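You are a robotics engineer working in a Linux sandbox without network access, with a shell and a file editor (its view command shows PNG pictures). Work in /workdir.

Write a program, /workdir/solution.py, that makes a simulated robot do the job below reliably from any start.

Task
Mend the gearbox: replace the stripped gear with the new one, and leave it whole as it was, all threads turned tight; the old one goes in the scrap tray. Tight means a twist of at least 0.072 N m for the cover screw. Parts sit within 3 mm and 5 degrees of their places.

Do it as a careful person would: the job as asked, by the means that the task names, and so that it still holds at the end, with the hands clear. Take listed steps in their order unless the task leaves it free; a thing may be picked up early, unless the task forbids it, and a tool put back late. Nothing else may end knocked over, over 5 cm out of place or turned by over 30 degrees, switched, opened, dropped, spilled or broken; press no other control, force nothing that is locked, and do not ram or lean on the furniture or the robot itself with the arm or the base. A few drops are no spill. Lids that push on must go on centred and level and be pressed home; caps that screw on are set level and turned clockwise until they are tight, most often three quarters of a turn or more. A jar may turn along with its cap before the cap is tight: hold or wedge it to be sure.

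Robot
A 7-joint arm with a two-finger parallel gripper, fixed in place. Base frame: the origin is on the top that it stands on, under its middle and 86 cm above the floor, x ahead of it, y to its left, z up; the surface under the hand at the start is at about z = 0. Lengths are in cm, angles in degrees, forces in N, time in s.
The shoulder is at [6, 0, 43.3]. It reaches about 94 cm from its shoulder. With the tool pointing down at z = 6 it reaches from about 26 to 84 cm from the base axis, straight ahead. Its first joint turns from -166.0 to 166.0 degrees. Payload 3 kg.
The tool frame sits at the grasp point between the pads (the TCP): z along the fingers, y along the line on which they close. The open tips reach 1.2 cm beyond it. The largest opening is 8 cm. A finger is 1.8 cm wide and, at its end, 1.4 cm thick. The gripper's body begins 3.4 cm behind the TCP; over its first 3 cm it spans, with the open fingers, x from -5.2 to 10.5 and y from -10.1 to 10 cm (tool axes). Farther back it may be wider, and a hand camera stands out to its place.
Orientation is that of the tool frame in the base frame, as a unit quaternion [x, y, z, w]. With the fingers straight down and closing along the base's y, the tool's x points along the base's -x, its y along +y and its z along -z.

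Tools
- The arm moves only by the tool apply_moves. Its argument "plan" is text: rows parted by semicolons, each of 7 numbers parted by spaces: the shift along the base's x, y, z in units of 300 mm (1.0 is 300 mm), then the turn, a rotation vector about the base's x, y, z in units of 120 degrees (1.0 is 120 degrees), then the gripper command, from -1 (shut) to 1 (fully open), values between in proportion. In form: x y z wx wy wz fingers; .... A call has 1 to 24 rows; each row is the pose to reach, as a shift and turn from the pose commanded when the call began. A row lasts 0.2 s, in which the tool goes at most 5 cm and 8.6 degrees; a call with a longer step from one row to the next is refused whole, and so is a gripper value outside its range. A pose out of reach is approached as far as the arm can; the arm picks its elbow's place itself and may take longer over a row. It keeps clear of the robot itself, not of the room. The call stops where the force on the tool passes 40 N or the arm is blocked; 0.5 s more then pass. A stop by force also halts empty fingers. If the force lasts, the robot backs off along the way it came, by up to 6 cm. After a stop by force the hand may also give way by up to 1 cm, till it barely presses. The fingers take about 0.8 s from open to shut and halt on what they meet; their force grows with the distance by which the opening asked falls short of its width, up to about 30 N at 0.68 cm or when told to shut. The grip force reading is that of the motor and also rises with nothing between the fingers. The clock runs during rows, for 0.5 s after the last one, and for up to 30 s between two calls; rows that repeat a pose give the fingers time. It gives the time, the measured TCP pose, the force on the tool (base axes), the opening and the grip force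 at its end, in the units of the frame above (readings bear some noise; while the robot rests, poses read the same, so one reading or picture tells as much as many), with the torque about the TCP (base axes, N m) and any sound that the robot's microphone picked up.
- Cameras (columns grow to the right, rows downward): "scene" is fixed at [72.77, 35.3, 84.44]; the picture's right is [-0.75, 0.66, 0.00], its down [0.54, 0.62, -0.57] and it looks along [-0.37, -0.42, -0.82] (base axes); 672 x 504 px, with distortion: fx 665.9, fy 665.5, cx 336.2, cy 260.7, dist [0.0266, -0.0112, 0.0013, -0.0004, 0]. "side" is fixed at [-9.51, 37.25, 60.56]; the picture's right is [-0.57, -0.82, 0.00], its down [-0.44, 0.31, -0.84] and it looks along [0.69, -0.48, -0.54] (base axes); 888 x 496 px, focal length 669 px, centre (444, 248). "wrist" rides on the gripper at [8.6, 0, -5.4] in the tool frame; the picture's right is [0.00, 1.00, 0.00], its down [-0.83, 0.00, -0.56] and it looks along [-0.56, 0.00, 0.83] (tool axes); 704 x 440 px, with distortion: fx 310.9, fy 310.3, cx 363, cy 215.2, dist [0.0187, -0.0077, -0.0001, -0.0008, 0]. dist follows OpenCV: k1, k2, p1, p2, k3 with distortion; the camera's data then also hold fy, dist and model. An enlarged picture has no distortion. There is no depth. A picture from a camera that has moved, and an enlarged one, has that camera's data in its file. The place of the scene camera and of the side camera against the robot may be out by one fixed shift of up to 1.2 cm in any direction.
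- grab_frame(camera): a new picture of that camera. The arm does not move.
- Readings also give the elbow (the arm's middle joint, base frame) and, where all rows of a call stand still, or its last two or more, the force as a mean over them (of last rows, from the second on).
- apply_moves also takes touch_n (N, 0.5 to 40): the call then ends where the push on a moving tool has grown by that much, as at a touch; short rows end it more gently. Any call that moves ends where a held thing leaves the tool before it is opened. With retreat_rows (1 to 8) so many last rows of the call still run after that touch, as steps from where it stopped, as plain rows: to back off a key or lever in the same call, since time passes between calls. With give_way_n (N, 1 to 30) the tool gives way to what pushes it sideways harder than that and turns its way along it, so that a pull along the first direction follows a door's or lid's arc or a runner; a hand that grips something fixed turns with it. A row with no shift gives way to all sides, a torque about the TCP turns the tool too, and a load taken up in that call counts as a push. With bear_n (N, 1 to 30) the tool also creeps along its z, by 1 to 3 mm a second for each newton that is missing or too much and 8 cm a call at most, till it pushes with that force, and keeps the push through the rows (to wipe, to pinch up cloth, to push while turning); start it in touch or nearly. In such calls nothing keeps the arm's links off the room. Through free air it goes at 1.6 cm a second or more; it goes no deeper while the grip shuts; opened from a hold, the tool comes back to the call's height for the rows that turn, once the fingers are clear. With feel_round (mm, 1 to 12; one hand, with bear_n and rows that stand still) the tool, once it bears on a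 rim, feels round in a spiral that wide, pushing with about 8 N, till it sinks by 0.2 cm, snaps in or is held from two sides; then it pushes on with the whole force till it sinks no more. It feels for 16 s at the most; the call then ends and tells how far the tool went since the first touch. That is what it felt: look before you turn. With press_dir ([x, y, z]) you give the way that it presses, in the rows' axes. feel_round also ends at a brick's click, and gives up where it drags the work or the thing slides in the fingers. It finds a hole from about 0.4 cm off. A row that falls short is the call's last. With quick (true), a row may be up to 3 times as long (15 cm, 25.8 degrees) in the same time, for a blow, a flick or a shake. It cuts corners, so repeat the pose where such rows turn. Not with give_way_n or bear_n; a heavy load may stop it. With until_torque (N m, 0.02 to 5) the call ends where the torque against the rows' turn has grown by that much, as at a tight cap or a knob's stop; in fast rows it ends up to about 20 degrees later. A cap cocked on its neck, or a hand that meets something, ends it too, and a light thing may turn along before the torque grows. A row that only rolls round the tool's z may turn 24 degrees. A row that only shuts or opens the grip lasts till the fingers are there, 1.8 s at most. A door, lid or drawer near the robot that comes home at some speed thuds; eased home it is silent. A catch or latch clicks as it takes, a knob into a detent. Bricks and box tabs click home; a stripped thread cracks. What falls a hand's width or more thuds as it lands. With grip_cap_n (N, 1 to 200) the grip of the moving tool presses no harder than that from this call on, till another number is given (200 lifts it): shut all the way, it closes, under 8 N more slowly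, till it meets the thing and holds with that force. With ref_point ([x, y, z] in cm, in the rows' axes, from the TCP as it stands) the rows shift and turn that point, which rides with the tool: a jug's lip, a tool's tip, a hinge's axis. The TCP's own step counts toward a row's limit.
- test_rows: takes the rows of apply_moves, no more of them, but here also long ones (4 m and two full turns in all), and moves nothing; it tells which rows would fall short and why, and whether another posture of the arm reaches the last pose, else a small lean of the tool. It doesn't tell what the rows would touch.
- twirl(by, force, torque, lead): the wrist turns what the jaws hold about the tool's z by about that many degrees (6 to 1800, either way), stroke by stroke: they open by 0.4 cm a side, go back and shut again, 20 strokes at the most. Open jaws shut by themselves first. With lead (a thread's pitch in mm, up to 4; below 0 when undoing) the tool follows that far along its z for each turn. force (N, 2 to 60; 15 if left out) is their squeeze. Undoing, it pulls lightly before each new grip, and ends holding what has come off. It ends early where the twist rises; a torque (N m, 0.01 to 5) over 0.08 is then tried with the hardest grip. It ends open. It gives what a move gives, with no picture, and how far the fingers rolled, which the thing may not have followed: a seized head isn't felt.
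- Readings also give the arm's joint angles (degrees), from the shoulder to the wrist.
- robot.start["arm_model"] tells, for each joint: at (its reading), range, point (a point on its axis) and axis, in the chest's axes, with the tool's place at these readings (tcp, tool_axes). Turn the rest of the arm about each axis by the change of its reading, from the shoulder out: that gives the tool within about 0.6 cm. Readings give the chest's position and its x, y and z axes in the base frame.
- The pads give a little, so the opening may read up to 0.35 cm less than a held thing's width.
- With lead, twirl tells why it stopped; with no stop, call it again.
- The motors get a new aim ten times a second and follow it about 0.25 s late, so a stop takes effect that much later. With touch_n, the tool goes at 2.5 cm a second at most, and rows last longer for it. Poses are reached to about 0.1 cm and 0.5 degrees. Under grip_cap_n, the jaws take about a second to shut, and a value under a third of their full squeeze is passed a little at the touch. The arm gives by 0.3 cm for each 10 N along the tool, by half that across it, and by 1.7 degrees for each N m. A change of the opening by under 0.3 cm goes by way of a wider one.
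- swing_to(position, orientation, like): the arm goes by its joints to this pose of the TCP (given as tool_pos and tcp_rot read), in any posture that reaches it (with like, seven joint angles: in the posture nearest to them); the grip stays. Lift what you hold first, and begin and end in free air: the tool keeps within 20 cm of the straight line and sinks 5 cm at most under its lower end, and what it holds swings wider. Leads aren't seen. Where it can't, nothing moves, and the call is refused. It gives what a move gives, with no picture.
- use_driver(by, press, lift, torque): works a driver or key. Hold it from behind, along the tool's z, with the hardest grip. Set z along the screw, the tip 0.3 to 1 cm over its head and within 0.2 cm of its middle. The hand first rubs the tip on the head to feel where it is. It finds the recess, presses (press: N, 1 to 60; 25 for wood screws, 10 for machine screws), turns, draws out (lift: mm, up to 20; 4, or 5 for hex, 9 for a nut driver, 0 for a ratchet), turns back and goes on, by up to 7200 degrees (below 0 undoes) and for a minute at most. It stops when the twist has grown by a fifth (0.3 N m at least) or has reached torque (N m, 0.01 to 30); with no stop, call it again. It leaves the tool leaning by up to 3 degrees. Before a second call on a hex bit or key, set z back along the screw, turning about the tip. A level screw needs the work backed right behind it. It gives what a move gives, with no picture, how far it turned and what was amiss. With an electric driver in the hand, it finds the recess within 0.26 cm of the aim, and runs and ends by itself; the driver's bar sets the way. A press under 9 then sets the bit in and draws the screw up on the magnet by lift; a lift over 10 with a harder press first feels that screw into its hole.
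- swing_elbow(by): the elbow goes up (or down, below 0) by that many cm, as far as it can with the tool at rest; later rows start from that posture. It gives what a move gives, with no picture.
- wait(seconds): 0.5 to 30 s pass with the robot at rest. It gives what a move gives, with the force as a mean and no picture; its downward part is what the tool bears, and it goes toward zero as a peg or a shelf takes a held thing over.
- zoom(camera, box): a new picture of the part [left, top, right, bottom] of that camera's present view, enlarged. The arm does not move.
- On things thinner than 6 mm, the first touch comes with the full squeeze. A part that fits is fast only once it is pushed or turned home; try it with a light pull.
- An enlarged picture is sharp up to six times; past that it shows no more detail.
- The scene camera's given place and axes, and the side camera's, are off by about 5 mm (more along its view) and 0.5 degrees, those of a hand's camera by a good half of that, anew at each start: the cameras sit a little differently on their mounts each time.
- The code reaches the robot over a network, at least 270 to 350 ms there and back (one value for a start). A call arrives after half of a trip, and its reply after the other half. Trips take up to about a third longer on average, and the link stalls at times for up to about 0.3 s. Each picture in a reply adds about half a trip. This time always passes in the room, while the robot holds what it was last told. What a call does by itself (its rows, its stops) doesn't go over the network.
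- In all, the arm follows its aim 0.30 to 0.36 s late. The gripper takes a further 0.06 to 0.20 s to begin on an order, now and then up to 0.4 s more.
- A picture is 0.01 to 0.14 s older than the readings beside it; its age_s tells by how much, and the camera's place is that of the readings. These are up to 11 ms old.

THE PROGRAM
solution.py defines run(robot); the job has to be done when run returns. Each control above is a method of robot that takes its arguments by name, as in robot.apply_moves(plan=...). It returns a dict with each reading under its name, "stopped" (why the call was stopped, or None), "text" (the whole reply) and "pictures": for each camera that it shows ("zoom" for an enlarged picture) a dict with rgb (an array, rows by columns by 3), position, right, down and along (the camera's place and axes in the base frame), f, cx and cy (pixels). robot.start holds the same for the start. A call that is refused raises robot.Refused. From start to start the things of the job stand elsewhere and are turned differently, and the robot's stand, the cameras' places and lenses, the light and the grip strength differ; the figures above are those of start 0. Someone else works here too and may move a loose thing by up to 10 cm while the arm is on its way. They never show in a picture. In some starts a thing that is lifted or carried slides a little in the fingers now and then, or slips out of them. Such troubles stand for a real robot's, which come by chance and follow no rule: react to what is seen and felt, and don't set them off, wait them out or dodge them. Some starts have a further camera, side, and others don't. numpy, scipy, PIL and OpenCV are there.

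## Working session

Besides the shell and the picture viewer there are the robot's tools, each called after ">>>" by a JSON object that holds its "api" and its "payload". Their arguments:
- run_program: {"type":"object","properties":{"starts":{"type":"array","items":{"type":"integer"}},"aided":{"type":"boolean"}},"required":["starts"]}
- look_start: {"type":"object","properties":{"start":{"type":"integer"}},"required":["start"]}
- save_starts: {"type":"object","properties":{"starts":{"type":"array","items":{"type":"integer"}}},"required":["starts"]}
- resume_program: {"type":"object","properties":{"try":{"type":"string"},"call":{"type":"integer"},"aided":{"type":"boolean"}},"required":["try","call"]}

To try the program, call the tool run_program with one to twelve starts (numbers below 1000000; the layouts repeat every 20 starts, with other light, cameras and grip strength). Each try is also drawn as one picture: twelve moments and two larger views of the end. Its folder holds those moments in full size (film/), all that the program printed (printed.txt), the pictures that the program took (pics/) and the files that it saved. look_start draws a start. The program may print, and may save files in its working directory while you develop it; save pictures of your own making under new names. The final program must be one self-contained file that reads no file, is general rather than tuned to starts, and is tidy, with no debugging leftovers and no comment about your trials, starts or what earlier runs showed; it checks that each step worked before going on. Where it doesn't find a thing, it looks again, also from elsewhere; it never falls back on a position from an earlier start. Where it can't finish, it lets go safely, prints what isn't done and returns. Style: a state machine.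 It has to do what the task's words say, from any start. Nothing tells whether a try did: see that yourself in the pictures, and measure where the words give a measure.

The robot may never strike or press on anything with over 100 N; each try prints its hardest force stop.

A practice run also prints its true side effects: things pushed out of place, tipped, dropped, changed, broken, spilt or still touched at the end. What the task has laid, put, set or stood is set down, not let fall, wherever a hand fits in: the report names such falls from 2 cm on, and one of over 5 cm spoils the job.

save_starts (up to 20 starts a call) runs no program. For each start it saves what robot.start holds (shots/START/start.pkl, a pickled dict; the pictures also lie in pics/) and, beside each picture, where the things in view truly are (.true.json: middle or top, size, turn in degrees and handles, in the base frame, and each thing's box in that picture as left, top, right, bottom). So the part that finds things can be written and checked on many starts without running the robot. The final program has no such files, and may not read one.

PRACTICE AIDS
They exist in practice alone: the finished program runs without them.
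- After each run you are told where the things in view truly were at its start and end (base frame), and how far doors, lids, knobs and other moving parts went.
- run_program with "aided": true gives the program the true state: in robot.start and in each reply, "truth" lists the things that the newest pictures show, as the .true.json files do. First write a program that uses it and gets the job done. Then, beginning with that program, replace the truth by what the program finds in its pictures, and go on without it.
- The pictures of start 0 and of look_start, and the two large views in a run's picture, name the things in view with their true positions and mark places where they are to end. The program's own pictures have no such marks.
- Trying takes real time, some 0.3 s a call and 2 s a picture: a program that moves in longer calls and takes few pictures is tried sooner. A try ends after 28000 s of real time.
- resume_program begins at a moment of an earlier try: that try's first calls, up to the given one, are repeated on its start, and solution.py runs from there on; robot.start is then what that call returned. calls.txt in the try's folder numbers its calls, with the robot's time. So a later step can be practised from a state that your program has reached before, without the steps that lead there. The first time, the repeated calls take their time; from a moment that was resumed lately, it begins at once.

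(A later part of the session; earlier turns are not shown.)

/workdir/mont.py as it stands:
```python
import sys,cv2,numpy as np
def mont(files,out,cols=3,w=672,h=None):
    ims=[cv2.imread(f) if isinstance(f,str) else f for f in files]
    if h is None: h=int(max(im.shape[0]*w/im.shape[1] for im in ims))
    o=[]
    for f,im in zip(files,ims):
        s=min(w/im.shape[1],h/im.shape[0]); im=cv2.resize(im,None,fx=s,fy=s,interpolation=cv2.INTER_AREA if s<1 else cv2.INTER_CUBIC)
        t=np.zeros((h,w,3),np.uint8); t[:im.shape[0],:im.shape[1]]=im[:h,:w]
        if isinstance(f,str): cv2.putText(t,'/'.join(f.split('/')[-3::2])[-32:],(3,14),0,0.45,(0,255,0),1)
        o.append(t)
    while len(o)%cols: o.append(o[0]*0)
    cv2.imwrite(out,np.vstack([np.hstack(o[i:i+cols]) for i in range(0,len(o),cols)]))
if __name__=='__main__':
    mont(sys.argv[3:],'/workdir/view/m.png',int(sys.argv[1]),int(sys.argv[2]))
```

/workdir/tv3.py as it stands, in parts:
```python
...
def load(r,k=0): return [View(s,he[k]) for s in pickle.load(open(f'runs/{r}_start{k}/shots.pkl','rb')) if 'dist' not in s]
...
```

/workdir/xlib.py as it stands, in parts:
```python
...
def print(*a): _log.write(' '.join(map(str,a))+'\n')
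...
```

```bash
cd /workdir && cat e.py && cat tv1.py tv2.py tv3.py
```

```text
def run(robot):
    a=Arm(robot); W,psi,T=frame_of(robot)
    a.rise_to(34); a.move(W(10,0,32),yaw=psi); a.take_posture(W(10,0,24),psi)
    a.jaws(1.7); a.move(W(7.3,0,14))
    def ang():
        t=[x for x in robot.zoom(camera='wrist',box=[300,280,440,368])['truth'] if x['name']=='cover screw' and np.linalg.norm(x['centre']-W(u,0,8))<2]; return wrap(180+psi-t[0]['yaw']) if t else None
    def regrip(j7,shut=True):
        a.jaws(1.7); a.move(W(u,0,10.4)); a.roll(a.yaw_for_wrist(j7)); a.move(W(u,0,10.25)); a.settle(W(u,0,10.25),.07); a.press_to(9.6,3,.1); a.rise_to(a.aim[2]+.08)
        if shut: a.jaws(0)
    def stroke(tag,by,per=22,**o):
        n=int(by/per); y=a.yaw; z=a.position[2]; ff=a.reading['finger_force']
        st=a.follow([(a.aim,a.yaw-per*k,0) for k in range(1,n+1)],**o); say(a,f'{tag}: {ang()} (z {z} N {ff})')
    u=7.3; a.move(W(u,0,13.2),W(u,0,10.4)); log(ang())
    regrip(-100); stroke('plain',66)
    regrip(-100); stroke('plain',66)
    regrip(-140); stroke('long',198)
    regrip(-140); stroke('slow',60,5)
    regrip(-100); stroke('quick',100,25,quick=True)
    regrip(-100); a.follow([(a.aim+a.axes[:,1]*.35,a.yaw,0)]*2); say(a,'  pushed'); stroke('side y',44)
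    regrip(-100); a.follow([(a.aim+a.axes[:,0]*.15,a.yaw,0)]*2); say(a,'  pushed'); stroke('side x',44)
    regrip(-140,False); stroke('shut while rolling',198)
    a.jaws(1.7); a.rise_to(13.2); a.roll(a.easy_yaw(psi)); u=-7.3; a.move(W(u,0,13.2),W(u,0,11)); log(ang())
    for n in (15,22,30):
        a.roll(a.yaw_for_wrist(-100)); a.jaws(0); a.settle(W(u,0,11)); a.press_to(10,3,.1); say(a,'  top'); a.follow([(a.aim,a.yaw,0)]*8,bear_n=n); say(a,'  bear'); stroke(f'top {n}',66,bear_n=n); a.rise_to(11)
    a.jaws(1.7); a.rise_to(13.2)
import pickle,json,glob,time
from multiprocessing import Pool
MAT_U=22.6
exec(open('src/a_head.py').read()+open('src/b_vision.py').read())
np.set_printoptions(precision=1,suppress=True)
def f(k):
    st=pickle.load(open(f'shots/{k}/start.pkl','rb')); T={}
    for f in glob.glob(f'shots/{k}/pics/*true.json'):
        for t in json.load(open(f))['things']:
            if 'centre' in t or t['name'] not in T: T[t['name']]=t
    g=T['stripped gear']; o=f'{k:2d}'
    V={n:View(p) for n,p in st['pictures'].items()}
    for ns in (list(V),['scene','wrist'],['scene'],['wrist']):
        t0=time.time(); F,s=spot_bench([V[n] for n in ns])
        o+=f' | {s:.2f} {gap(F.origin,g["centre"]):5.1f} {wrap(F.yaw-g["yaw"]-180):4.0f}'
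    return o+f' {time.time()-t0:.1f}s'
print('\n'.join(Pool(2).map(f,range(20))))
import pickle,time
MAT_U=22.6
BENCH_MARKS=([(u,v,0.69,0.37) for u in (-9.02,9.18) for v in (-3.51,3.51)]+[(MAT_U+u,v,0.53,0.29) for u in (-6.9,6.9) for v in (-7.9,7.9)]+[(MAT_U+u,-0.8,1.85,0.28) for u in (-2,2)]+[(-3.12,0,9.8,1.08)]+[(u,0,9.0,.38) for u in (-7.3,7.3)])
exec(open('src/a_head.py').read()+open('src/b_vision.py').read())
np.set_printoptions(precision=2,suppress=True,linewidth=200)
runs={0:([50.9,-4.9],0),5:([35.9,-4.9],0),7:([4.9,55.9],90),12:([55.9,-4.9],0)}
for k,(g,psi) in runs.items():
    S=[s for s in pickle.load(open(f'runs/005_start{k}/shots.pkl','rb')) if 'dist' not in s]
    for idx in (range(11),(1,5,9)):
        V=[View(S[i]) for i in idx]; t0=time.time()
        r=calibrate(V,Frame(np.array([*g,0])+[.4,-.5,0],psi+1.))
        print(k,r[0].origin[:2]-g,round(r[0].yaw-psi,2),r[1],f'{time.time()-t0:.1f}s')
        if len(V)==11:
            for m in BENCH_MARKS:
                o=[]
                for v in V:
                    p=r[0](*m[:3])
                    if v.shows(p):
                        q,f=v.ring(p,m[3],.2); d=r[0].local(q)-m[:3]; o.append(f'{f:.2f}({d[0]*100:.0f},{d[1]*100:.0f})')
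                if k in(0,7): print('     ',m,' '.join(o))
import pickle,time
MAT_U=22.6
exec(open('src/a_head.py').read()+open('src/b_vision.py').read())
from mont import mont
np.set_printoptions(precision=2,suppress=True,linewidth=200)
he={0:np.array([.236,.044,.39,.03,.03,.03]),7:np.array([-.22,-.13,.7,-.05,-.27,0])}
def load(r,k=0): return [View(s,he[k]) for s in pickle.load(open(f'runs/{r}_start{k}/shots.pkl','rb')) if 'dist' not in s]
def scan(tag,V,P,zs,rs):
    print(tag)
    for z in zs:
      for r in rs:
        o=[]
        for v in V:
            if v.shows(np.array([*P,z])) and v.position[2]<40:
                q,f=v.ring(np.array([*P,z]),r,.5); d=q[:2]-P; o.append(f'{f:.2f}({d[0]*100:3.0f},{d[1]*100:3.0f})')
        print('  ',z,r,' '.join(o))
V=load('005')[6:]+load('011')[4:5]
scan('new rim',V,np.array([69.91,-.39]),[1.79],[2.05,2.1,2.15,2.2])
scan('new pinion',V,np.array([69.91,-.39]),[2.62],[.2,.5,.56,.62])
V=load('009')
print([v.position.round(0).tolist() for v in V])
scan('brass rim',V[-3:-1],np.array([59.0,5.15]),[2.0,2.2],[2.35,2.42,2.5])
scan('brass top',V[-3:-1],np.array([59.0,5.15]),[5.6],[.42,.5])
V=load('005')[:6]
scan('brass top',V,np.array([47.78,-4.88]),[11.2],[.42,.5])
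V=load('009')[6:7]+load('014')[1:2]
scan('bush',V,np.array([70.5,-10.33]),[3.6],[.5,.57,1.03,1.1])
scan('head',V,np.array([66.25,-10.35]),[2.8,2.7],[.33,.38,.42])
scan('head',V,np.array([80.9,-10.2]),[2.8,2.7],[.33,.38,.42])
```

View /workdir/start0/pics/000_scene.png

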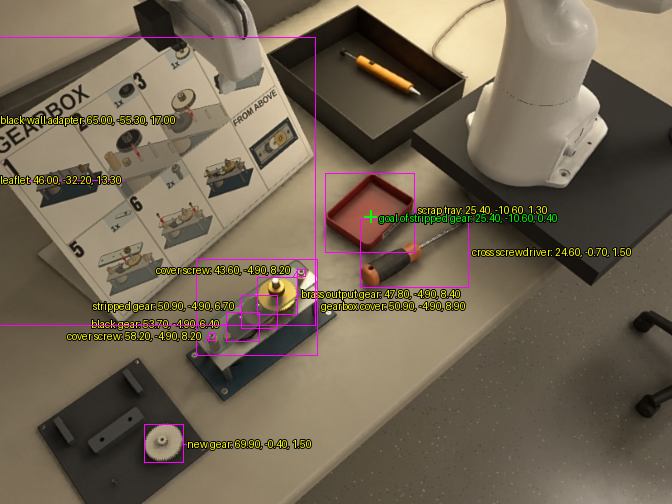

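```bash
cd /workdir && python3 -c "
import json,glob
T={}
for f in glob.glob('shots/0/pics/*true.json'):
    for t in json.load(open(f))['things']:
        T[t['name']+str(t.get('centre'))]=t
for t in T.values(): print({k:v for k,v in t.items() if k not in ('box',)})
"; cat xlib.py | head -120; ls runs runs/014_start0 runs/014_start0/pics
```

```text
{'name': 'black gear', 'centre': [53.7, -4.9, 6.4], 'size': [3.9, 3.9, 1.5], 'yaw': 180.0, 'tilt': 0, 'foot_top_z': [5.6, 7.1]}
{'name': 'new gear', 'centre': [69.9, -0.4, 1.5], 'size': [4.4, 4.4, 2.2], 'yaw': 180.0, 'tilt': 0, 'foot_top_z': [0.4, 2.6]}
{'name': 'brass output gear', 'centre': [47.8, -4.9, 8.4], 'size': [5.0, 5.0, 5.6], 'yaw': 180.0, 'tilt': 0, 'foot_top_z': [5.6, 11.2]}
{'name': 'gearbox cover', 'centre': [50.9, -4.9, 8.9], 'size': [16.8, 4.6, 1.8], 'yaw': 180.0, 'tilt': 0, 'foot_top_z': [8.0, 9.8]}
{'name': 'cover screw', 'centre': [58.2, -4.9, 8.2], 'size': [0.9, 0.9, 1.6], 'yaw': -180.0, 'tilt': 0, 'foot_top_z': [7.4, 9.0]}
{'name': 'cover screw', 'centre': [43.6, -4.9, 8.2], 'size': [0.9, 0.9, 1.6], 'yaw': -180.0, 'tilt': 0, 'foot_top_z': [7.4, 9.0]}
{'name': 'stripped gear', 'centre': [50.9, -4.9, 6.7], 'size': [4.4, 4.4, 2.2], 'yaw': 180.0, 'tilt': 0, 'foot_top_z': [5.6, 7.8]}
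{'name': 'scrap tray', 'top': [25.4, -10.6, 0.4], 'size': [10.8, 7.8], 'yaw': -172.0}
{'name': 'leaflet', 'centre': [46.0, -32.2, 13.3], 'size': [42.0, 19.3, 26.5], 'yaw': -171.0, 'tilt': 0, 'foot_top_z': [0.0, 26.5]}
{'name': 'scrap tray', 'centre': [25.4, -10.6, 1.3], 'size': [12.0, 9.0, 2.5], 'yaw': -172.0, 'tilt': 0, 'foot_top_z': [0.0, 2.5]}
{'name': 'cross screwdriver', 'centre': [24.6, -0.7, 1.5], 'size': [20.4, 3.4, 3.1], 'yaw': 175.0, 'tilt': 0, 'foot_top_z': [0.0, 3.1], 'handles': [[30.2, -1.3, 1.5]]}
{'name': 'black wall adapter', 'centre': [65.0, -55.3, 17.0], 'size': [6.0, 10.0, 4.5], 'yaw': 180.0, 'tilt': 90, 'foot_top_z': [12.0, 22.0]}
import numpy as np, cv2, pickle
from scipy.spatial.transform import Rotation as Rot
np.set_printoptions(precision=3,suppress=True,linewidth=160)
DOWN=np.diag([-1.,1.,-1.])
def down(yaw,pitch=0,roll=0): return Rot.from_euler('z',yaw,degrees=True).as_matrix()@Rot.from_euler('yx',[pitch,roll],degrees=True).as_matrix()@DOWN
_log=open('log.txt','w',buffering=1)
def print(*a): _log.write(' '.join(map(str,a))+'\n')
class Arm:
    def __init__(s,robot):
        s.r=robot; s.last=robot.start; s.grip=1.0 if s.last['gripper_width']>7.5 else s.last['gripper_width']/4-1; s.shots=[]
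        s.pics=dict(s.last['pictures'])
        for c in ('wrist','side','scene'):
            if c not in s.pics: s.pics[c]=robot.grab_frame(camera=c)['pictures'][c]
        if s.last['finger_force']>5: s.grip=-1
    @property
    def p(s): return np.array(s.last['tool_pos'],float)
    @property
    def R(s): return Rot.from_quat(s.last['tcp_rot']).as_matrix()
    def rows(s,rows,**kw):
        plan=';'.join(' '.join(f'{v:.6f}' for v in [*(np.array(d)/30),*(np.array(w)/120),g]) for d,w,g in rows)
        s.last=s.r.apply_moves(plan=plan,**kw)
        if s.last['stopped']: print('   STOP:',s.last['stopped'].split('; the commanded')[0])
        return s.last
    def shift(s,d,w=(0,0,0),step=4.0,hold=0,width=None,**kw):
        if width is not None: s.grip=width/4-1
        d=np.array(d,float); w=np.array(w,float)
        n=max(1,int(np.ceil(max(np.linalg.norm(d)/step,np.linalg.norm(w)/8))))
        k=int(np.ceil(n/(24-hold))); m=int(np.ceil(n/k))
        for j in range(k):
            s.rows([(d/k*(i+1)/m,w/k*(i+1)/m,s.grip) for i in range(m)]+[(d/k,w/k,s.grip)]*(hold if j==k-1 else 0),**kw)
            if s.last['stopped']: break
        return s.last
    def go(s,p,R=None,fine=0,**kw):
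        for i in range(1+fine):
            w=np.zeros(3) if R is None else Rot.from_matrix(R@s.R.T).as_rotvec(degrees=True)
            d=np.array(p)-s.p
            if abs(w[2])>60:
                j7=s.last['joint angles'][6]; alt=w*(1-360/np.linalg.norm(w))
                if abs(j7-alt[2]+45)<abs(j7-w[2]+45): w=alt
            if i and np.linalg.norm(d)<0.015 and np.linalg.norm(w)<0.15: break
            s.shift(d,w,hold=1,**kw)
            if s.last['stopped']: break
        return s.last
    def posture(s,p,R,M,swivel=25):
        from scipy.optimize import least_squares
        chest=np.array(s.last['chest position']); lo,hi=np.array(M['range']).T
        def fk(q):
            A=np.eye(3); t=np.zeros(3); pts=[]
            for a,a0,pt,ax in zip(q,M['at'],M['point'],M['axis']):
                pts.append(A@pt+t+chest); Q=Rot.from_rotvec(np.radians(a-a0)*np.array(ax)).as_matrix(); t=t+A@(pt-Q@pt); A=A@Q
            return A@M['tcp']+t+chest,A@np.array(M['tool_axes']).T,pts
        def f(q):
            a,A,pts=fk(q); n=np.cross([0,0,1],pts[5]-pts[0]); n/=np.linalg.norm(n); u=np.cross(pts[5]-pts[0],n); u/=np.linalg.norm(u); e=pts[3]-pts[0]
            return np.r_[a-p,Rot.from_matrix(A@R.T).as_rotvec()*30,.1*(np.degrees(np.arctan2(e@n,e@u))-swivel)]
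        az=np.degrees(np.arctan2(p[1],p[0]-6))
        q=least_squares(f,[az+50,30,-40,130,50,30,-40],bounds=(lo,hi)).x; print('like',q)
        s.last=s.r.swing_to(position=[float(x) for x in p],orientation=[float(x) for x in Rot.from_matrix(R).as_quat()],like=[float(x) for x in q]); s.js('swung')
    def roll(s,t,dz=0,pre=[],post=[],**kw):
        n=int(np.ceil(abs(t)/23.5))
        return s.rows(pre+[((0,0,dz*(i+1)/n),(0,0,t*(i+1)/n),s.grip) for i in range(n)]+post,**kw)
    @property
    def yaw(s): return np.degrees(np.arctan2(-s.R[1,0],-s.R[0,0]))
    def jaws(s,width,**kw):
        s.grip=width/4-1
        return s.rows([((0,0,0),(0,0,0),s.grip)]*3,**kw)
    def say(s,tag=''):
        l=s.last; print(tag,'t',l['clock'],'p',l['tool_pos'],'q',l['tcp_rot'],'F',l['force'],'T',l['ft_torque'],'w',l['gripper_width'],'ff',l['finger_force'],{k:v for k,v in l.items() if not k.startswith('stopped') and k not in ('clock','tool_pos','tcp_rot','force','ft_torque','gripper_width','finger_force','text','truth','pictures','joint angles','elbow','chest position','chest axes','arm_model',"joints allow a turn about the tool's z of") and v is not None})
    def truth(s,*names):
        for t in s.last.get('truth',[]):
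            if 'centre' in t and any(n in t['name'] for n in names): print('    ',t['name'],t['centre'],'yaw',t['yaw'],'tilt',t['tilt'],t['foot_top_z'])
    def cam(s):
        c=s.pics['wrist']; R0=Rot.from_quat(s.r.start['tcp_rot']).as_matrix(); p0=np.array(s.r.start['tool_pos'])
        C=R0.T@np.array([c['right'],c['down'],c['along']]).T; t=R0.T@(c['position']-p0)
        return s.R@C, s.p+s.R@t, c
    def zoom_at(s,P,size,tag=''):
        C,t,c=s.cam(); q=C.T@(np.array(P)-t); u=c['cx']+c['f']*q[0]/q[2]; v=c['cy']+c['f']*q[1]/q[2]
        hw=max(c['f']*size/q[2]/2,704/12); H,W=c['rgb'].shape[:2]; hh=hw*H/W
        u=np.clip(u,hw,W-hw); v=np.clip(v,hh,H-hh)
        r=s.r.zoom(camera='wrist',box=[int(u-hw),int(v-hh),int(u+hw),int(v+hh)])
        s.shots.append(dict(r['pictures']['zoom'],tool_pos=s.p,tcp_rot=s.last['tcp_rot'],tag=tag)); return r
    def zoom_other(s,cam,P,size):
        c=s.pics[cam]; C=np.array([c['right'],c['down'],c['along']]).T
        q=C.T@(np.array(P)-c['position']); u=c['cx']+c['f']*q[0]/q[2]; v=c['cy']+c['f']*q[1]/q[2]
        H,W=c['rgb'].shape[:2]; hw=max(c['f']*size/q[2]/2,W/12); hh=hw*H/W
        u=np.clip(u,hw,W-hw); v=np.clip(v,hh,H-hh)
        return s.r.zoom(camera=cam,box=[int(u-hw),int(v-hh),int(u+hw),int(v+hh)])
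    def frame(s,tag=''):
        r=s.r.grab_frame(camera='wrist'); s.shots.append(dict(r['pictures']['wrist'],tool_pos=s.p,tcp_rot=s.last['tcp_rot'],tag=tag)); return r
    def dump(s): pickle.dump(s.shots,open('shots.pkl','wb'))

    def twirl(s,**kw):
        s.last=s.r.twirl(**kw); s.grip=-1 if s.last['finger_force']>5 else s.last['gripper_width']/4-1; s.say('twirl '+str(s.last['stopped'])); return s.last
    def peek(s,*names):
        s.last['truth']=s.r.grab_frame(camera='scene')['truth']; s.truth(*names)
    def js(s,tag=''): print(tag,'t',s.last['clock'],'p',s.last['tool_pos'],'yaw',round(np.degrees(np.arctan2(-s.R[1,0],-s.R[0,0])),1),'J',s.last['joint angles'],'E',s.last['elbow'],s.last.get("joints allow a turn about the tool's z of"))
runs:
002_start0
003_start0
004_start0
005_start0
005_start12
005_start5
005_start7
006_start0
007_start12
007_start5
007_start7
008_start0
008_start5
008_start7
009_start0
009_start5
009_start7
010_start0
011_start0
012_start0
013_start0
014_start0
015_start0
016_start0
017_start0
018_start0
018_start12
018_start3
018_start7
019_start1
019_start10
019_start11
019_start13
019_start14
019_start15
019_start2
019_start4
019_start5
019_start6
019_start8
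019_start9
020_start1
020_start14

runs/014_start0:
calls.txt
film
film.png
log.txt
pics
printed.txt
shots.pkl
solution.py

runs/014_start0/pics:
346_scene.json
346_scene.png
349_wrist.json
349_wrist.png
350_zoom.json
350_zoom.png
357_zoom.json
357_zoom.png
362_zoom.json
362_zoom.png
370_zoom.json
370_zoom.png
372_zoom.json
372_zoom.png
374_zoom.json
374_zoom.png
375_side.json
375_side.png
376_zoom.json
376_zoom.png
```

```bash
cd /workdir && for r in 009_start0 010_start0 012_start0 013_start0 014_start0 015_start0; do echo "=== $r"; sed -n '/^def run/,$p' runs/$r/solution.py; done
```

```text
=== 009_start0
def run(robot):
    a=Arm(robot); W,psi,T=frame_of(robot)
    a.rise_to(34); a.move(W(10,0,32),yaw=psi); a.take_posture(W(10,0,24),psi)
    a.jaws(1.7); a.move(W(7.3,0,14))
    for u in (7.3,-7.3):
        a.move(W(u,0,13.2),W(u,0,10.4)); say(a,'above'); tot=0
        while tot<3200:
            st=a.roll(a.yaw_for_wrist(50)); assert not st
            a.move(W(u,0,10.25)); a.settle(W(u,0,10.25),.1)
            if tot<600: a.press_to(9.6,3); say(a,' touch')
            else: a.move(W(u,0,10.03))
            a.jaws(0); st=a.roll(a.yaw+220,.05+(.05 if tot<600 else 0)); tot+=220; say(a,f'stroke {tot} lean {a.elbow_lean(a.reading["joint angles"]):.0f}')
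            if tot>1900:
                z=a.aim[2]; held=a.press_to(z+.45,5,.1); say(a,'pull','cover screw')
                if not held:
                    a.press_to(z-.2,3,.1); say(a,'down'); a.jaws(1.7); a.rise_to(12); zoom_at(a,W(u,0,9),4); say(a,'left','cover screw'); break
            a.jaws(1.7); a.move(W(u,0,10.4))
        a.rise_to(13.2); a.roll(a.easy_yaw(psi))
    a.move(W(-3.12,0,13.2),yaw=a.easy_yaw(psi-90)); a.jaws(3.4); a.settle(W(-3.12,0,13.2)); a.press_to(9.6,3,.3); say(a,'on cover'); a.rise_to(a.aim[2]+.1)
    a.jaws(0); say(a,'bush'); zoom_at(a,W(-2,0,8),20)
    a.press_to(14,15,.2); say(a,'lifted','cover','brass'); zoom_at(a,W(-2,0,11),20); zoom_at(a,W(0,0,10),20,'side')
    a.move(W(19.5,-5.4,14),W(19.5,-5.4,5)); a.press_to(3,4); say(a,'rests','cover'); zoom_at(a,W(20,-5.4,2),20); a.jaws(3.4); a.rise_to(8); say(a,'left','cover'); zoom_at(a,W(22,-5.4,2),24)
    a.move(W(19.5,-5.4,14),W(0,0,14)); zoom_at(a,W(0,0,7),18); a.move(W(-3.12,0,13.5),yaw=a.easy_yaw(psi)); a.jaws(2.2)
    a.settle(W(-3.12,0,13.2)); a.press_to(10,5,.3); a.jaws(0); say(a,'shaft'); a.press_to(13.5,15,.2); say(a,'lifted','gear'); zoom_at(a,W(-3,0,10),10); zoom_at(a,W(-3,0,9),10,'side')
    a.move(W(8,10,13.5),W(8,10,5.5)); zoom_at(a,W(8,10,2),10); a.press_to(4,4); say(a,'down','brass'); a.jaws(2.2); a.rise_to(8); say(a,'left','brass'); zoom_at(a,W(8,10,2),10)
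    a.move(W(8,10,14),W(0,0,13)); zoom_at(a,W(0,0,7),12); a.move(W(0,0,13),yaw=a.easy_yaw(psi-90)); zoom_at(a,W(0,0,7),16); a.move(W(0,0,13),yaw=a.easy_yaw(psi)); say(a,'end','gear')
    dump()
=== 010_start0
def run(robot):
    a=Arm(robot); W,psi,T=frame_of(robot); a.yaw=psi+wrap(a.yaw-psi)
    a.jaws(2.2); a.move(W(0,0,10)); a.settle(W(0,0,10)); t=a.press_to(7.6,3); say(a,f'touch {t}','stripped'); z0=a.position[2]
    a.rise_to(a.aim[2]+.1); a.jaws(0); say(a,'pinion','stripped'); zoom_at(a,W(0,0,7),8)
    t=a.press_to(11.5,10,.15); say(a,f'lifted {t}'); zoom_at(a,W(0,0,10),8); say(a,'','gear')
    tray=np.array(T['scrap tray']['centre']); 
    a.rise_to(14); a.move([*tray[:2],14]); a.move([*tray[:2],5]); t=a.press_to(2,3); say(a,f'tray {t}'); zoom_at(a,[*tray[:2],1],14); say(a,'','gear'); a.jaws(2.2); a.rise_to(14); zoom_at(a,[*tray[:2],1],14); say(a,'left','gear','tray')
    a.move(W(19,4.5,14)); a.move(W(19,4.5,5)); a.settle(W(19,4.5,5)); zoom_at(a,W(19,4.5,2),8); t=a.press_to(2.4,3); say(a,f'touch {t}','new'); a.rise_to(a.aim[2]+.1); a.jaws(0); say(a,'pinion','new'); zoom_at(a,W(19,4.5,2),8)
    t=a.press_to(6,10,.15); say(a,f'lifted {t}'); zoom_at(a,W(19,4.5,5),8); say(a,'','new')
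    a.move(W(19,4.5,13),W(0,0,13),W(0,0,11.6)); a.settle(W(0,0,11.6),.03); zoom_at(a,W(0,0,9),8); say(a,'over','new'); 
    t=a.press_to(z0-.2,3,.1); say(a,f'down {t}'); zoom_at(a,W(0,0,8),8); say(a,'','gear')
    dump()
=== 012_start0
def run(robot):
    a=Arm(robot); W,psi,T=frame_of(robot); a.yaw=psi+wrap(a.yaw-psi); a.opening=0
    say(a,'start','new')
    st=a.follow([(a.aim,a.yaw,0)]*3,bear_n=4,feel_round=3); say(a,'feel','new'); log(a.reading['text'])
    zoom_at(a,W(0,0,8),8); say(a,'','gear')
    for k in range(6):
        t=a.press_to(8.1,3,.1); say(a,f'down {t}'); zoom_at(a,W(0,0,8),8); say(a,'','new','black')
        if a.position[2]<8.45: break
        a.roll(a.yaw+3); say(a,'rolled')
    dump()
=== 013_start0
def run(robot):
    a=Arm(robot); W,psi,T=frame_of(robot); a.yaw=psi+wrap(a.yaw-psi); a.opening=0
    for d in (3.3,1.7,1.7,10):
        a.press_to(10,10,.15); a.roll(a.yaw+d); t=a.press_to(8.1,3,.1); say(a,f'down {d} {t}'); zoom_at(a,W(0,0,8),8); say(a,'','new','black')
    for k in range(6):
        if a.position[2]<8.45: break
        a.roll(a.yaw+2); t=a.press_to(8.1,3,.1); say(a,'rolled'); 
    a.jaws(2.2); a.rise_to(13); zoom_at(a,W(0,0,7),10); say(a,'left','gear')
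    B=np.array([*T['brass output gear']['centre'][:2],0])
    a.move(B+UP*13,yaw=psi); a.move(B+UP*7.5); a.settle(B+UP*7.5); a.press_to(4.4,5,.3); a.jaws(0); say(a,'shaft','brass'); a.press_to(7,10,.3)
    a.move(B+UP*14,W(-3.12,0,14),W(-3.12,0,13.3)); a.settle(W(-3.12,0,13.3),.03); zoom_at(a,W(-3,0,9),10); say(a,'over','brass')
    t=a.press_to(9.7,3,.1); say(a,f'down {t}'); zoom_at(a,W(-3,0,9),10); say(a,'','gear')
    if a.position[2]>10.1:
        feel(a); say(a,'feel'); zoom_at(a,W(-3,0,9),10); say(a,'','gear')
    dump()
=== 014_start0
def run(robot):
    a=Arm(robot); W,psi,T=frame_of(robot); a.yaw=psi+wrap(a.yaw-psi); a.opening=0
    a.jaws(2.2); a.rise_to(14); zoom_at(a,W(0,0,7),14); say(a,'left','gear')
    c=T['gearbox cover']; B=np.array([*c['centre'][:2],0])+turn(c['yaw']+180)@[-3.12,0,0]; cy=psi+wrap(c['yaw']+180-psi)
    a.move(B+UP*14,yaw=cy-90); a.jaws(3.4); a.move(B+UP*6); a.settle(B+UP*6); zoom_at(a,B+UP*3,22); a.press_to(3.3,3,.3); say(a,'on cover','cover'); a.rise_to(a.aim[2]+.1)
    a.jaws(0); say(a,'bush'); a.press_to(6,15,.2); zoom_at(a,B+UP*5,24); say(a,'lifted','cover')
    a.move(B+UP*15,W(-3.12,0,15),yaw=psi-90); a.move(W(-3.12,0,13.8)); a.settle(W(-3.12,0,13.8),.03); zoom_at(a,W(-2,0,12),24); say(a,'over','cover')
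    t=a.press_to(9.7,3,.1); say(a,f'down {t}'); zoom_at(a,W(-2,0,10),24); say(a,'','cover')
    for k in range(2):
      if a.position[2]>10.1:
        feel(a); say(a,'feel'); zoom_at(a,W(-2,0,9),24); zoom_at(a,W(0,0,8),20,'side'); say(a,'','cover')
    dump()
=== 015_start0
def run(robot):
    a=Arm(robot); W,psi,T=frame_of(robot); a.yaw=psi+wrap(a.yaw-psi); a.opening=0
    a.jaws(3.4); a.rise_to(13.2); a.move(W(7.3,0,13.2),yaw=psi); a.jaws(1.7); zoom_at(a,W(7.3,0,9),4); say(a,'over','cover')
    u=7.3; a.move(W(u,0,10.6)); tot=0
    while tot<3200:
        st=a.roll(a.yaw_for_wrist(-140)); assert not st
        a.move(W(u,0,10.25)); a.settle(W(u,0,10.25),.1); a.move(W(u,0,10.03))
        a.jaws(0); say(a,' grip'); y=a.yaw; st=a.roll(a.yaw-220,-.03,until_torque=.06); tot+=y-a.yaw; say(a,f'stroke {tot:.0f}'); zoom_at(a,W(u,0,9),4); say(a,'','cover screw')
        if st: log(a.reading['text']); break
        a.jaws(1.7); a.move(W(u,0,10.4))
    r=robot.wait(seconds=1); log(r['text'])
    dump()
```

```bash
cd /workdir && for r in 009_start0 009_start5; do echo "=== $r"; cut -c1-230 runs/$r/log.txt | head -70; done
```

```text
=== 009_start0
above t 12.1 p [58.23, -4.73, 10.55] aim [-0.02 -0.12 -0.11] yaw 0 j7 -41.1 F [-0.3, -1.0, 0.9] Tz 0.02 w 1.76  
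 touch t 17.5 p [58.21, -4.93, 9.85] aim [-0.01  0.02  0.  ] yaw -107 j7 57.6 F [1.0, -0.2, 0.6] Tz -0.02 w 1.76 row 5: the force on the tool changed by as much as was asked 
stroke 220 lean 10 t 22.1 p [58.17, -4.88, 9.89] aim [ 0.03 -0.03  0.06] yaw 113 j7 -139.1 F [-2.9, 1.1, 1.6] Tz -0.02 w 0.77  
 touch t 33.1 p [58.2, -4.91, 9.84] aim [-0.01  0.06  0.  ] yaw -110 j7 60.1 F [0.2, -0.4, 1.5] Tz 0.02 w 1.69 row 5: the force on the tool changed by as much as was asked 
stroke 440 lean 11 t 38.2 p [58.25, -5.0, 9.9] aim [-0.06  0.15  0.04] yaw 110 j7 -138.7 F [1.4, -2.7, -2.3] Tz -0.02 w 0.8  
 touch t 48.9 p [58.1, -4.87, 9.83] aim [ 0.12 -0.04  0.  ] yaw -111 j7 61.3 F [0.1, 0.1, -0.1] Tz 0.0 w 1.64 row 5: the force on the tool changed by as much as was asked 
stroke 660 lean 11 t 53.6 p [58.18, -4.9, 9.9] aim [ 0.04 -0.01  0.03] yaw 109 j7 -138.2 F [-0.7, 0.4, -4.0] Tz -0.03 w 0.8  
stroke 880 lean 12 t 67.4 p [58.21, -4.93, 10.12] aim [ 0.    0.04 -0.03] yaw 109 j7 -137.6 F [-1.9, -5.4, 3.4] Tz 0.01 w 0.74  
stroke 1100 lean 12 t 81.7 p [58.22, -4.96, 10.12] aim [-0.01  0.07 -0.03] yaw 108 j7 -138.3 F [3.0, -1.6, -0.4] Tz -0.04 w 0.81  
stroke 1320 lean 13 t 98.7 p [58.21, -4.93, 10.08] aim [-0.    0.03  0.  ] yaw 107 j7 -138.1 F [-0.6, 3.4, -0.2] Tz -0.02 w 0.79  
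stroke 1540 lean 13 t 115.5 p [58.22, -4.96, 10.12] aim [-0.01  0.08 -0.03] yaw 107 j7 -137.6 F [-0.9, -0.4, 1.7] Tz 0.02 w 0.76  
stroke 1760 lean 14 t 129.8 p [58.21, -4.9, 10.11] aim [-0.    0.   -0.02] yaw 106 j7 -137.3 F [-0.6, 0.8, 0.5] Tz -0.01 w 0.79  
stroke 1980 lean 14 t 143.7 p [58.23, -4.9, 9.98] aim [-0.04  0.01  0.11] yaw 106 j7 -138.0 F [-0.5, -0.2, -0.1] Tz -0.02 w 0.77  
pull t 145.3 p [58.23, -4.9, 9.98] aim [-0.04  0.01  0.  ] yaw 106 j7 -138.0 F [0.5, 0.9, 1.1] Tz 0.01 w 0.77 row 3: the force on the tool changed by as much as was asked 
       cover screw [58.2, -4.9, 8.6] yaw -10.0 tilt 0 [7.8, 9.4]
       cover screw [43.6, -4.9, 8.2] yaw -180.0 tilt 0 [7.4, 9.0]
stroke 2200 lean 15 t 160.6 p [58.19, -4.93, 10.11] aim [-0.02  0.03 -0.03] yaw 105 j7 -137.7 F [-0.2, -0.9, 0.5] Tz -0.01 w 0.75  
pull t 162.7 p [58.24, -4.87, 10.61] aim [-0.07 -0.03 -0.08] yaw 105 j7 -137.0 F [-0.1, -1.0, 0.3] Tz -0.03 w 0.75  
       cover screw [58.2, -4.8, 9.2] yaw -150.0 tilt 1 [8.4, 10.0]
       cover screw [43.6, -4.9, 8.2] yaw -180.0 tilt 0 [7.4, 9.0]
down t 164.9 p [58.21, -4.91, 10.12] aim [-0.04  0.01  0.  ] yaw 105 j7 -137.4 F [0.1, -1.1, -0.1] Tz -0.01 w 0.81 row 7: the force on the tool changed by as much as was asked 
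left t 168.1 p [58.07, -4.87, 11.94] aim [ 0.07 -0.02  0.04] yaw 105 j7 -136.0 F [0.1, -0.7, 0.3] Tz 0.01 w 1.68  
       cover screw [58.2, -4.9, 8.7] yaw -150.0 tilt 0 [7.9, 9.5]
       cover screw [43.6, -4.9, 8.2] yaw -180.0 tilt 0 [7.4, 9.0]
above t 175.2 p [43.71, -4.96, 10.47] aim [-0.08  0.04 -0.05] yaw 0 j7 -60.3 F [0.2, -0.4, 0.1] Tz -0.02 w 1.68  
 touch t 180.8 p [43.65, -4.85, 9.83] aim [-0.04 -0.04  0.  ] yaw -130 j7 64.8 F [0.3, 0.0, 0.4] Tz 0.0 w 1.67 row 5: the force on the tool changed by as much as was asked 
stroke 220 lean 13 t 185.7 p [43.61, -4.96, 9.9] aim [0.   0.07 0.03] yaw 90 j7 -149.5 F [-0.8, -5.9, -3.4] Tz -0.01 w 0.8  
 touch t 196.1 p [43.64, -4.88, 9.85] aim [-0.02 -0.04  0.  ] yaw -143 j7 77.4 F [-0.1, -0.3, 1.2] Tz -0.03 w 1.66 row 5: the force on the tool changed by as much as was asked 
stroke 440 lean 16 t 200.7 p [43.59, -4.94, 9.9] aim [0.03 0.03 0.05] yaw 77 j7 -138.1 F [-0.7, 0.7, -2.3] Tz -0.03 w 0.81  
 touch t 210.3 p [43.71, -5.04, 9.83] aim [-0.11  0.13  0.  ] yaw -143 j7 77.1 F [0.0, 0.7, 0.6] Tz 0.0 w 1.68 row 5: the force on the tool changed by as much as was asked 
stroke 660 lean 18 t 214.9 p [43.61, -4.93, 9.95] aim [-0.01  0.02 -0.02] yaw 77 j7 -139.3 F [0.5, -0.7, -4.4] Tz 0.01 w 0.82  
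stroke 880 lean 20 t 232.3 p [43.6, -4.88, 10.14] aim [-0.   -0.03 -0.04] yaw 76 j7 -138.5 F [-3.1, 0.7, 4.2] Tz -0.04 w 0.74  
stroke 1100 lean 21 t 247.8 p [43.59, -4.86, 10.03] aim [ 0.   -0.05  0.04] yaw 75 j7 -138.4 F [-0.9, -0.3, -0.2] Tz 0.01 w 0.78  
stroke 1320 lean 24 t 262.5 p [43.55, -5.0, 10.01] aim [0.09 0.1  0.05] yaw 75 j7 -139.0 F [-3.7, -2.6, -0.2] Tz 0.0 w 0.79  
stroke 1540 lean 25 t 277.0 p [43.57, -4.94, 10.03] aim [0.05 0.04 0.04] yaw 73 j7 -137.9 F [-1.0, -0.7, 0.4] Tz 0.0 w 0.77  
stroke 1760 lean 27 t 290.8 p [43.6, -4.89, 10.16] aim [ 0.   -0.02 -0.06] yaw 73 j7 -137.9 F [0.0, 0.5, -0.5] Tz -0.01 w 0.75  
stroke 1980 lean 29 t 304.9 p [43.59, -4.95, 10.08] aim [0.02 0.06 0.  ] yaw 73 j7 -138.1 F [2.7, -4.3, -0.4] Tz 0.02 w 0.81  
pull t 306.2 p [43.59, -4.94, 10.09] aim [0.02 0.05 0.  ] yaw 73 j7 -138.0 F [-1.3, -1.3, 0.0] Tz 0.0 w 0.81 row 2: the force on the tool changed by as much as was asked 
       cover screw [58.2, -4.9, 8.7] yaw -150.0 tilt 0 [7.9, 9.5]
       cover screw [43.6, -4.9, 8.6] yaw -3.0 tilt 0 [7.8, 9.4]
stroke 2200 lean 31 t 320.0 p [43.59, -4.8, 10.01] aim [-0.04 -0.11  0.05] yaw 73 j7 -138.2 F [1.8, 3.2, 0.3] Tz 0.02 w 0.78  
pull t 322.0 p [43.58, -4.83, 10.49] aim [-0.03 -0.08  0.02] yaw 73 j7 -137.4 F [-0.5, -0.2, 0.3] Tz -0.01 w 0.78  
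       cover screw [58.2, -4.9, 8.7] yaw -150.0 tilt 0 [7.9, 9.5]
       cover screw [43.5, -4.9, 9.2] yaw -145.0 tilt 0 [8.4, 10.0]
down t 324.3 p [43.56, -4.89, 10.05] aim [-0.01 -0.02  0.  ] yaw 73 j7 -138.2 F [0.2, -0.3, 0.3] Tz 0.04 w 0.78 row 7: the force on the tool changed by as much as was asked 
left t 327.5 p [43.38, -4.78, 12.0] aim [ 0.12 -0.09  0.  ] yaw 73 j7 -134.8 F [-0.3, 0.0, -0.1] Tz -0.01 w 1.71  
       cover screw [58.2, -4.9, 8.7] yaw -150.0 tilt 0 [7.9, 9.5]
       cover screw [43.6, -4.9, 8.7] yaw -146.0 tilt 0 [7.9, 9.5]
on cover t 346.6 p [47.79, -4.9, 9.85] aim [ 0.03 -0.    0.  ] yaw -90 j7 28.3 F [0.8, -0.9, 1.1] Tz 0.01 w 3.39 ow 13: the force on the tool changed by as much as was asked 
bush t 349.6 p [47.79, -4.92, 9.93] aim [0.02 0.01 0.02] yaw -90 j7 28.5 F [0.2, 0.8, 0.7] Tz 0.0 w 2.15  {'mean force': [0.23, 0.02, 0.21]}
lifted t 355.5 p [47.97, -4.96, 14.09] aim [-0.16  0.05 -0.09] yaw -90 j7 32.2 F [1.0, 0.7, -1.7] Tz -0.01 w 2.15  
       brass output gear [47.8, -4.9, 8.4] yaw -180.0 tilt 0 [5.6, 11.2]
       gearbox cover [51.0, -5.0, 12.9] yaw -180.0 tilt 2 [11.8, 14.1]
       cover screw [58.2, -4.9, 12.0] yaw -150.0 tilt 2 [11.2, 12.8]
       cover screw [43.7, -4.9, 12.4] yaw -146.0 tilt 2 [11.6, 13.3]
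rests t 363.8 p [70.51, -10.37, 3.76] aim [-0.1   0.05  0.  ] yaw -90 j7 45.3 F [-0.5, -0.3, -0.1] Tz -0.01 w 2.15 ow 12: the force on the tool changed by as much as was asked 
       gearbox cover [73.6, -10.4, 2.7] yaw -180.0 tilt 0 [1.8, 3.6]
       cover screw [80.8, -10.3, 2.0] yaw -150.0 tilt 0 [1.2, 2.8]
       cover screw [66.3, -10.3, 2.0] yaw -146.0 tilt 0 [1.2, 2.8]
left t 367.8 p [70.49, -10.25, 8.12] aim [-0.06 -0.05 -0.08] yaw -90 j7 46.1 F [-0.3, 0.3, 0.5] Tz 0.0 w 3.45  
       gearbox cover [73.6, -10.4, 2.7] yaw -180.0 tilt 0 [1.8, 3.6]
       cover screw [80.8, -10.3, 2.0] yaw -150.0 tilt 0 [1.2, 2.8]
       cover screw [66.3, -10.3, 2.0] yaw -146.0 tilt 0 [1.2, 2.8]
shaft t 383.8 p [47.68, -4.86, 9.98] aim [ 0.08 -0.02  0.02] yaw 0 j7 -60.6 F [0.5, -0.3, 0.0] Tz 0.05 w 0.94  {'mean force': [0.17, -0.31, 0.14]}
lifted t 388.4 p [47.76, -4.73, 13.39] aim [ 0.   -0.15  0.11] yaw 0 j7 -56.0 F [-0.1, 0.8, -1.6] Tz 0.01 w 0.94  
       black gear [53.7, -4.9, 6.4] yaw 180.0 tilt 0 [5.6, 7.1]
       new gear [69.9, -0.4, 1.5] yaw 180.0 tilt 0 [0.4, 2.6]
       brass output gear [47.9, -4.7, 11.8] yaw -180.0 tilt 0 [9.0, 14.6]
       gearbox cover [73.6, -10.4, 2.7] yaw -180.0 tilt 0 [1.8, 3.6]
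       stripped gear [50.9, -4.9, 6.7] yaw 180.0 tilt 0 [5.6, 7.8]
=== 009_start5
above t 13.0 p [43.14, -4.89, 10.4] aim [ 0.04 -0.01  0.  ] yaw 0 j7 -64.4 F [-0.8, 0.6, 0.2] Tz -0.03 w 1.74  
 touch t 20.1 p [43.25, -4.86, 9.84] aim [-0.06 -0.07  0.  ] yaw -134 j7 67.9 F [0.5, 0.9, 0.8] Tz -0.03 w 1.74 row 5: the force on the tool changed by as much as was asked 
stroke 220 lean 20 t 24.9 p [43.21, -4.94, 9.98] aim [-0.02  0.01 -0.04] yaw 86 j7 -148.0 F [-2.1, -1.2, 1.1] Tz -0.01 w 0.75  
 touch t 34.7 p [43.26, -4.84, 9.82] aim [-0.05 -0.06  0.  ] yaw -146 j7 79.8 F [0.1, 0.4, 0.6] Tz -0.01 w 1.68 row 5: the force on the tool changed by as much as was asked 
stroke 440 lean 23 t 39.3 p [43.17, -4.98, 9.92] aim [0.04 0.08 0.  ] yaw 74 j7 -138.2 F [-3.1, -0.9, 0.1] Tz -0.02 w 0.78  
 touch t 49.0 p [43.19, -4.88, 9.82] aim [ 0.   -0.02  0.  ] yaw -146 j7 79.8 F [-0.2, 0.5, 0.9] Tz -0.04 w 1.71 row 5: the force on the tool changed by as much as was asked 
stroke 660 lean 25 t 53.8 p [43.2, -4.91, 9.9] aim [-0.01  0.01  0.02] yaw 74 j7 -138.2 F [-0.2, -0.8, -0.1] Tz -0.02 w 0.82  
stroke 880 lean 26 t 68.4 p [43.19, -4.94, 9.97] aim [0.01 0.05 0.1 ] yaw 73 j7 -138.3 F [-0.1, -0.6, -3.5] Tz 0.02 w 0.79  
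stroke 1100 lean 28 t 83.1 p [43.2, -4.89, 10.08] aim [-0.02 -0.    0.  ] yaw 73 j7 -137.8 F [0.8, 0.9, 0.4] Tz 0.0 w 0.8  
stroke 1320 lean 30 t 96.7 p [43.17, -4.95, 10.1] aim [ 0.03  0.07 -0.02] yaw 73 j7 -137.6 F [-0.3, -0.8, -0.8] Tz 0.04 w 0.79  
stroke 1540 lean 31 t 111.3 p [43.22, -4.88, 10.07] aim [-0.03 -0.02  0.  ] yaw 72 j7 -138.2 F [-0.2, 0.0, 0.0] Tz 0.02 w 0.8  
stroke 1760 lean 33 t 125.8 p [43.18, -4.89, 10.09] aim [ 0.02  0.   -0.01] yaw 72 j7 -137.9 F [-0.7, -3.7, 2.9] Tz 0.02 w 0.78  
stroke 1980 lean 35 t 141.5 p [43.2, -4.95, 10.13] aim [ 0.    0.05 -0.04] yaw 72 j7 -137.6 F [-0.5, -0.1, 4.2] Tz 0.05 w 0.79  
pull t 143.3 p [43.2, -4.95, 10.13] aim [0.   0.05 0.  ] yaw 72 j7 -137.5 F [-1.1, 0.2, 0.5] Tz 0.0 w 0.79 row 5: the force on the tool changed by as much as was asked 
       cover screw [43.2, -4.9, 8.6] yaw -7.0 tilt 0 [7.8, 9.4]
       cover screw [28.6, -4.9, 8.2] yaw 180.0 tilt 0 [7.4, 9.0]
stroke 2200 lean 37 t 157.1 p [43.23, -4.93, 10.15] aim [-0.05  0.05 -0.08] yaw 71 j7 -137.7 F [0.1, 0.8, -0.4] Tz 0.0 w 0.79  
pull t 159.1 p [43.24, -4.92, 10.57] aim [-0.06  0.04 -0.05] yaw 71 j7 -137.1 F [-1.3, -1.1, 0.0] Tz 0.02 w 0.79  
       cover screw [43.2, -4.9, 9.2] yaw -146.0 tilt 0 [8.4, 10.0]
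       cover screw [28.6, -4.9, 8.2] yaw 180.0 tilt 0 [7.4, 9.0]
down t 161.3 p [43.21, -4.92, 10.09] aim [-0.03  0.04  0.  ] yaw 71 j7 -137.8 F [0.4, 0.7, 0.1] Tz 0.02 w 0.78 row 7: the force on the tool changed by as much as was asked 
left t 164.5 p [43.23, -4.91, 11.95] aim [-0.03  0.02  0.04] yaw 71 j7 -135.1 F [0.0, -0.4, -0.4] Tz 0.01 w 1.69  
       cover screw [43.2, -4.9, 8.7] yaw -146.0 tilt 0 [7.9, 9.5]
       cover screw [28.6, -4.9, 8.2] yaw 180.0 tilt 0 [7.4, 9.0]
above t 171.2 p [28.67, -5.01, 10.28] aim [-0.05  0.08  0.08] yaw 0 j7 -83.7 F [-0.6, 0.1, -0.3] Tz -0.02 w 1.69  
 touch t 178.6 p [28.6, -4.9, 9.84] aim [-0.03  0.02  0.  ] yaw -157 j7 60.5 F [0.4, 0.2, 0.9] Tz -0.01 w 1.69 row 5: the force on the tool changed by as much as was asked 
stroke 220 lean 52 t 183.7 p [28.58, -4.89, 9.98] aim [-0.01  0.01 -0.04] yaw 63 j7 -140.7 F [0.8, -0.6, -0.5] Tz -0.01 w 0.75  
```

```bash
cd /workdir && cut -c1-260 runs/009_start5/log.txt | sed -n 30,80p; cat runs/009_start5/printed.txt | tail -20; echo; cut -c1-230 runs/009_start7/log.txt | grep -v '^    ' | awk 'NR<4||NR>28'
```

```text
Traceback (most recent call last):
  File "solution.py", line 209, in run
    if tot<600: a.press_to(9.6,3); say(a,' touch')
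                ~~~~~~~~~~^^^^^^^
  File "solution.py", line 120, in press_to
    raise Trouble(f"a careful move was stopped: {stopped}")
<run_path>.Trouble: a careful move was stopped: stopped in row 5: the force on the tool passed its limit at 40 N (the readings are from after the stop); the commanded pose is now the measured one

above t 14.7 p [4.88, 63.26, 10.44] aim [ 0.01 -0.04 -0.03] yaw 90 j7 -22.0 F [0.0, 0.1, -0.5] Tz 0.02 w 1.71  
 touch t 20.1 p [4.88, 63.15, 9.84] aim [0.04 0.04 0.  ] yaw 5 j7 54.6 F [0.6, 0.1, 0.8] Tz -0.05 w 1.71 row 5: the force on the tool changed by as much as was asked 
stroke 220 lean 3 t 24.8 p [4.93, 63.21, 9.89] aim [-0.01 -0.02  0.05] yaw 225 j7 -137.8 F [0.7, 4.0, -3.5] Tz -0.04 w 0.77  
stroke 1540 lean 1 t 270.6 p [4.89, 48.6, 10.12] aim [ 0.02  0.01 -0.03] yaw 227 j7 -137.6 F [-1.2, 0.6, -0.1] Tz -0.02 w 0.76  
stroke 1760 lean 1 t 284.7 p [4.92, 48.6, 10.06] aim [-0.02 -0.01  0.01] yaw 227 j7 -137.8 F [1.3, 1.1, -0.7] Tz 0.0 w 0.79  
stroke 1980 lean 1 t 298.6 p [4.9, 48.59, 10.17] aim [ 0.01 -0.   -0.06] yaw 226 j7 -137.6 F [1.8, 0.1, 3.7] Tz 0.01 w 0.77  
pull t 300.4 p [4.9, 48.59, 10.17] aim [ 0.01 -0.    0.  ] yaw 226 j7 -137.3 F [0.5, 1.0, -0.5] Tz 0.02 w 0.77 row 5: the force on the tool changed by as much as was asked 
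stroke 2200 lean 1 t 314.6 p [4.92, 48.62, 10.09] aim [-0.04  0.   -0.01] yaw 226 j7 -136.1 F [0.3, 0.0, -0.5] Tz -0.02 w 0.75  
pull t 316.7 p [4.93, 48.67, 10.64] aim [-0.05 -0.05 -0.11] yaw 226 j7 -137.5 F [-0.1, -0.3, 0.2] Tz -0.01 w 0.75  
down t 318.9 p [4.94, 48.62, 10.14] aim [-0.06  0.    0.  ] yaw 226 j7 -137.4 F [-0.3, 0.5, 0.7] Tz -0.01 w 0.75 row 6: the force on the tool changed by as much as was asked 
left t 321.9 p [4.85, 48.52, 12.01] aim [ 0.02  0.07 -0.01] yaw 226 j7 -136.8 F [0.4, -0.6, -0.2] Tz -0.01 w 1.67  
on cover t 340.9 p [4.92, 52.76, 9.82] aim [-0.04  0.01  0.  ] yaw 0 j7 52.6 F [-0.5, 0.3, 1.1] Tz 0.0 w 3.39 ow 12: the force on the tool changed by as much as was asked 
bush t 344.2 p [4.92, 52.76, 9.84] aim [-0.03  0.01  0.05] yaw 0 j7 52.6 F [0.0, -0.6, 1.0] Tz 0.01 w 2.13  {'mean force': [0.09, -0.27, 0.76]}
lifted t 350.0 p [4.87, 52.76, 14.01] aim [ 0.02  0.01 -0.01] yaw 0 j7 56.4 F [-0.1, -0.2, -1.2] Tz 0.02 w 2.13  
rests t 358.4 p [10.24, 75.49, 3.66] aim [ 0.07 -0.1   0.  ] yaw 0 j7 70.7 F [0.4, 0.7, -0.1] Tz 0.03 w 2.13 ow 13: the force on the tool changed by as much as was asked 
left t 362.6 p [10.3, 75.43, 7.97] aim [ 0.   -0.03  0.02] yaw 0 j7 69.5 F [0.4, 0.1, -0.1] Tz 0.03 w 3.46  
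shaft t 378.1 p [4.88, 52.73, 10.08] aim [ 0.    0.02 -0.08] yaw 90 j7 -24.7 F [0.5, 0.1, -0.2] Tz 0.01 w 1.01  {'mean force': [0.31, -0.03, 0.33]}
lifted t 382.8 p [4.9, 52.65, 13.48] aim [-0.02  0.1   0.02] yaw 90 j7 -21.9 F [-0.2, -0.1, -1.8] Tz -0.01 w 1.01  
down t 390.5 p [-5.11, 63.89, 4.46] aim [ 0.01 -0.01  0.  ] yaw 90 j7 -10.3 F [0.3, 0.2, 0.8] Tz -0.01 w 1.01 ow 10: the force on the tool changed by as much as was asked 
left t 393.9 p [-5.14, 63.75, 8.0] aim [0.03 0.09 0.  ] yaw 90 j7 -9.5 F [-0.4, 0.5, 0.8] Tz -0.01 w 2.17  
end t 405.3 p [4.94, 55.88, 13.0] aim [-0.03  0.01  0.  ] yaw 90 j7 -22.2 F [-0.2, -0.2, 0.5] Tz 0.0 w 2.17  
```

```bash
cd /workdir && python3 - <<'E'
import json,glob,pickle,numpy as np
np.set_printoptions(precision=1,suppress=True)
from scipy.spatial.transform import Rotation as R
for k in range(20):
    T={}
    for f in glob.glob(f'shots/{k}/pics/*true.json'):
        for t in json.load(open(f))['things']:
            if 'centre' in t or t['name'] not in T: T[t['name']]=t
    g=T['stripped gear']; psi=(g['yaw']-180+180)%360-180; G=np.array(g['centre']); G[2]=0
    M=R.from_euler('z',psi,degrees=True).as_matrix()
    st=pickle.load(open(f'shots/{k}/start.pkl','rb'))
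    L=lambda n: ((np.array(T[n]['centre'])-G)@M)[:2] if n in T else None
    y=lambda n: round((T[n]['yaw']-psi+90)%180-90) if n in T else None
    print(k,G[:2],psi,'tray',L('scrap tray'),y('scrap tray'),'drv',L('cross screwdriver'),y('cross screwdriver'),'leaf',L('leaflet'),y('leaflet'),'tool',np.array(st['tool_pos']),'base',((np.array([6,0,0])-G)@M)[:2],[n for n in T if n not in('stripped gear','scrap tray','cross screwdriver','leaflet','black gear','new gear','brass output gear','gearbox cover','cover screw')],list(st['pictures']))
E
```

```text
0 [50.9 -4.9] 0.0 tray [-25.5  -5.7] 8 drv [-26.3   4.2] -5 leaf [ -4.9 -27.3] 9 tool [ 44.  -20.3  34.8] base [-44.9   4.9] ['black wall adapter'] ['scene', 'wrist', 'side']Traceback (most recent call last):
  File "<stdin>", line 14, in <module>
  File "<stdin>", line 12, in <lambda>
KeyError: 'centre'
```

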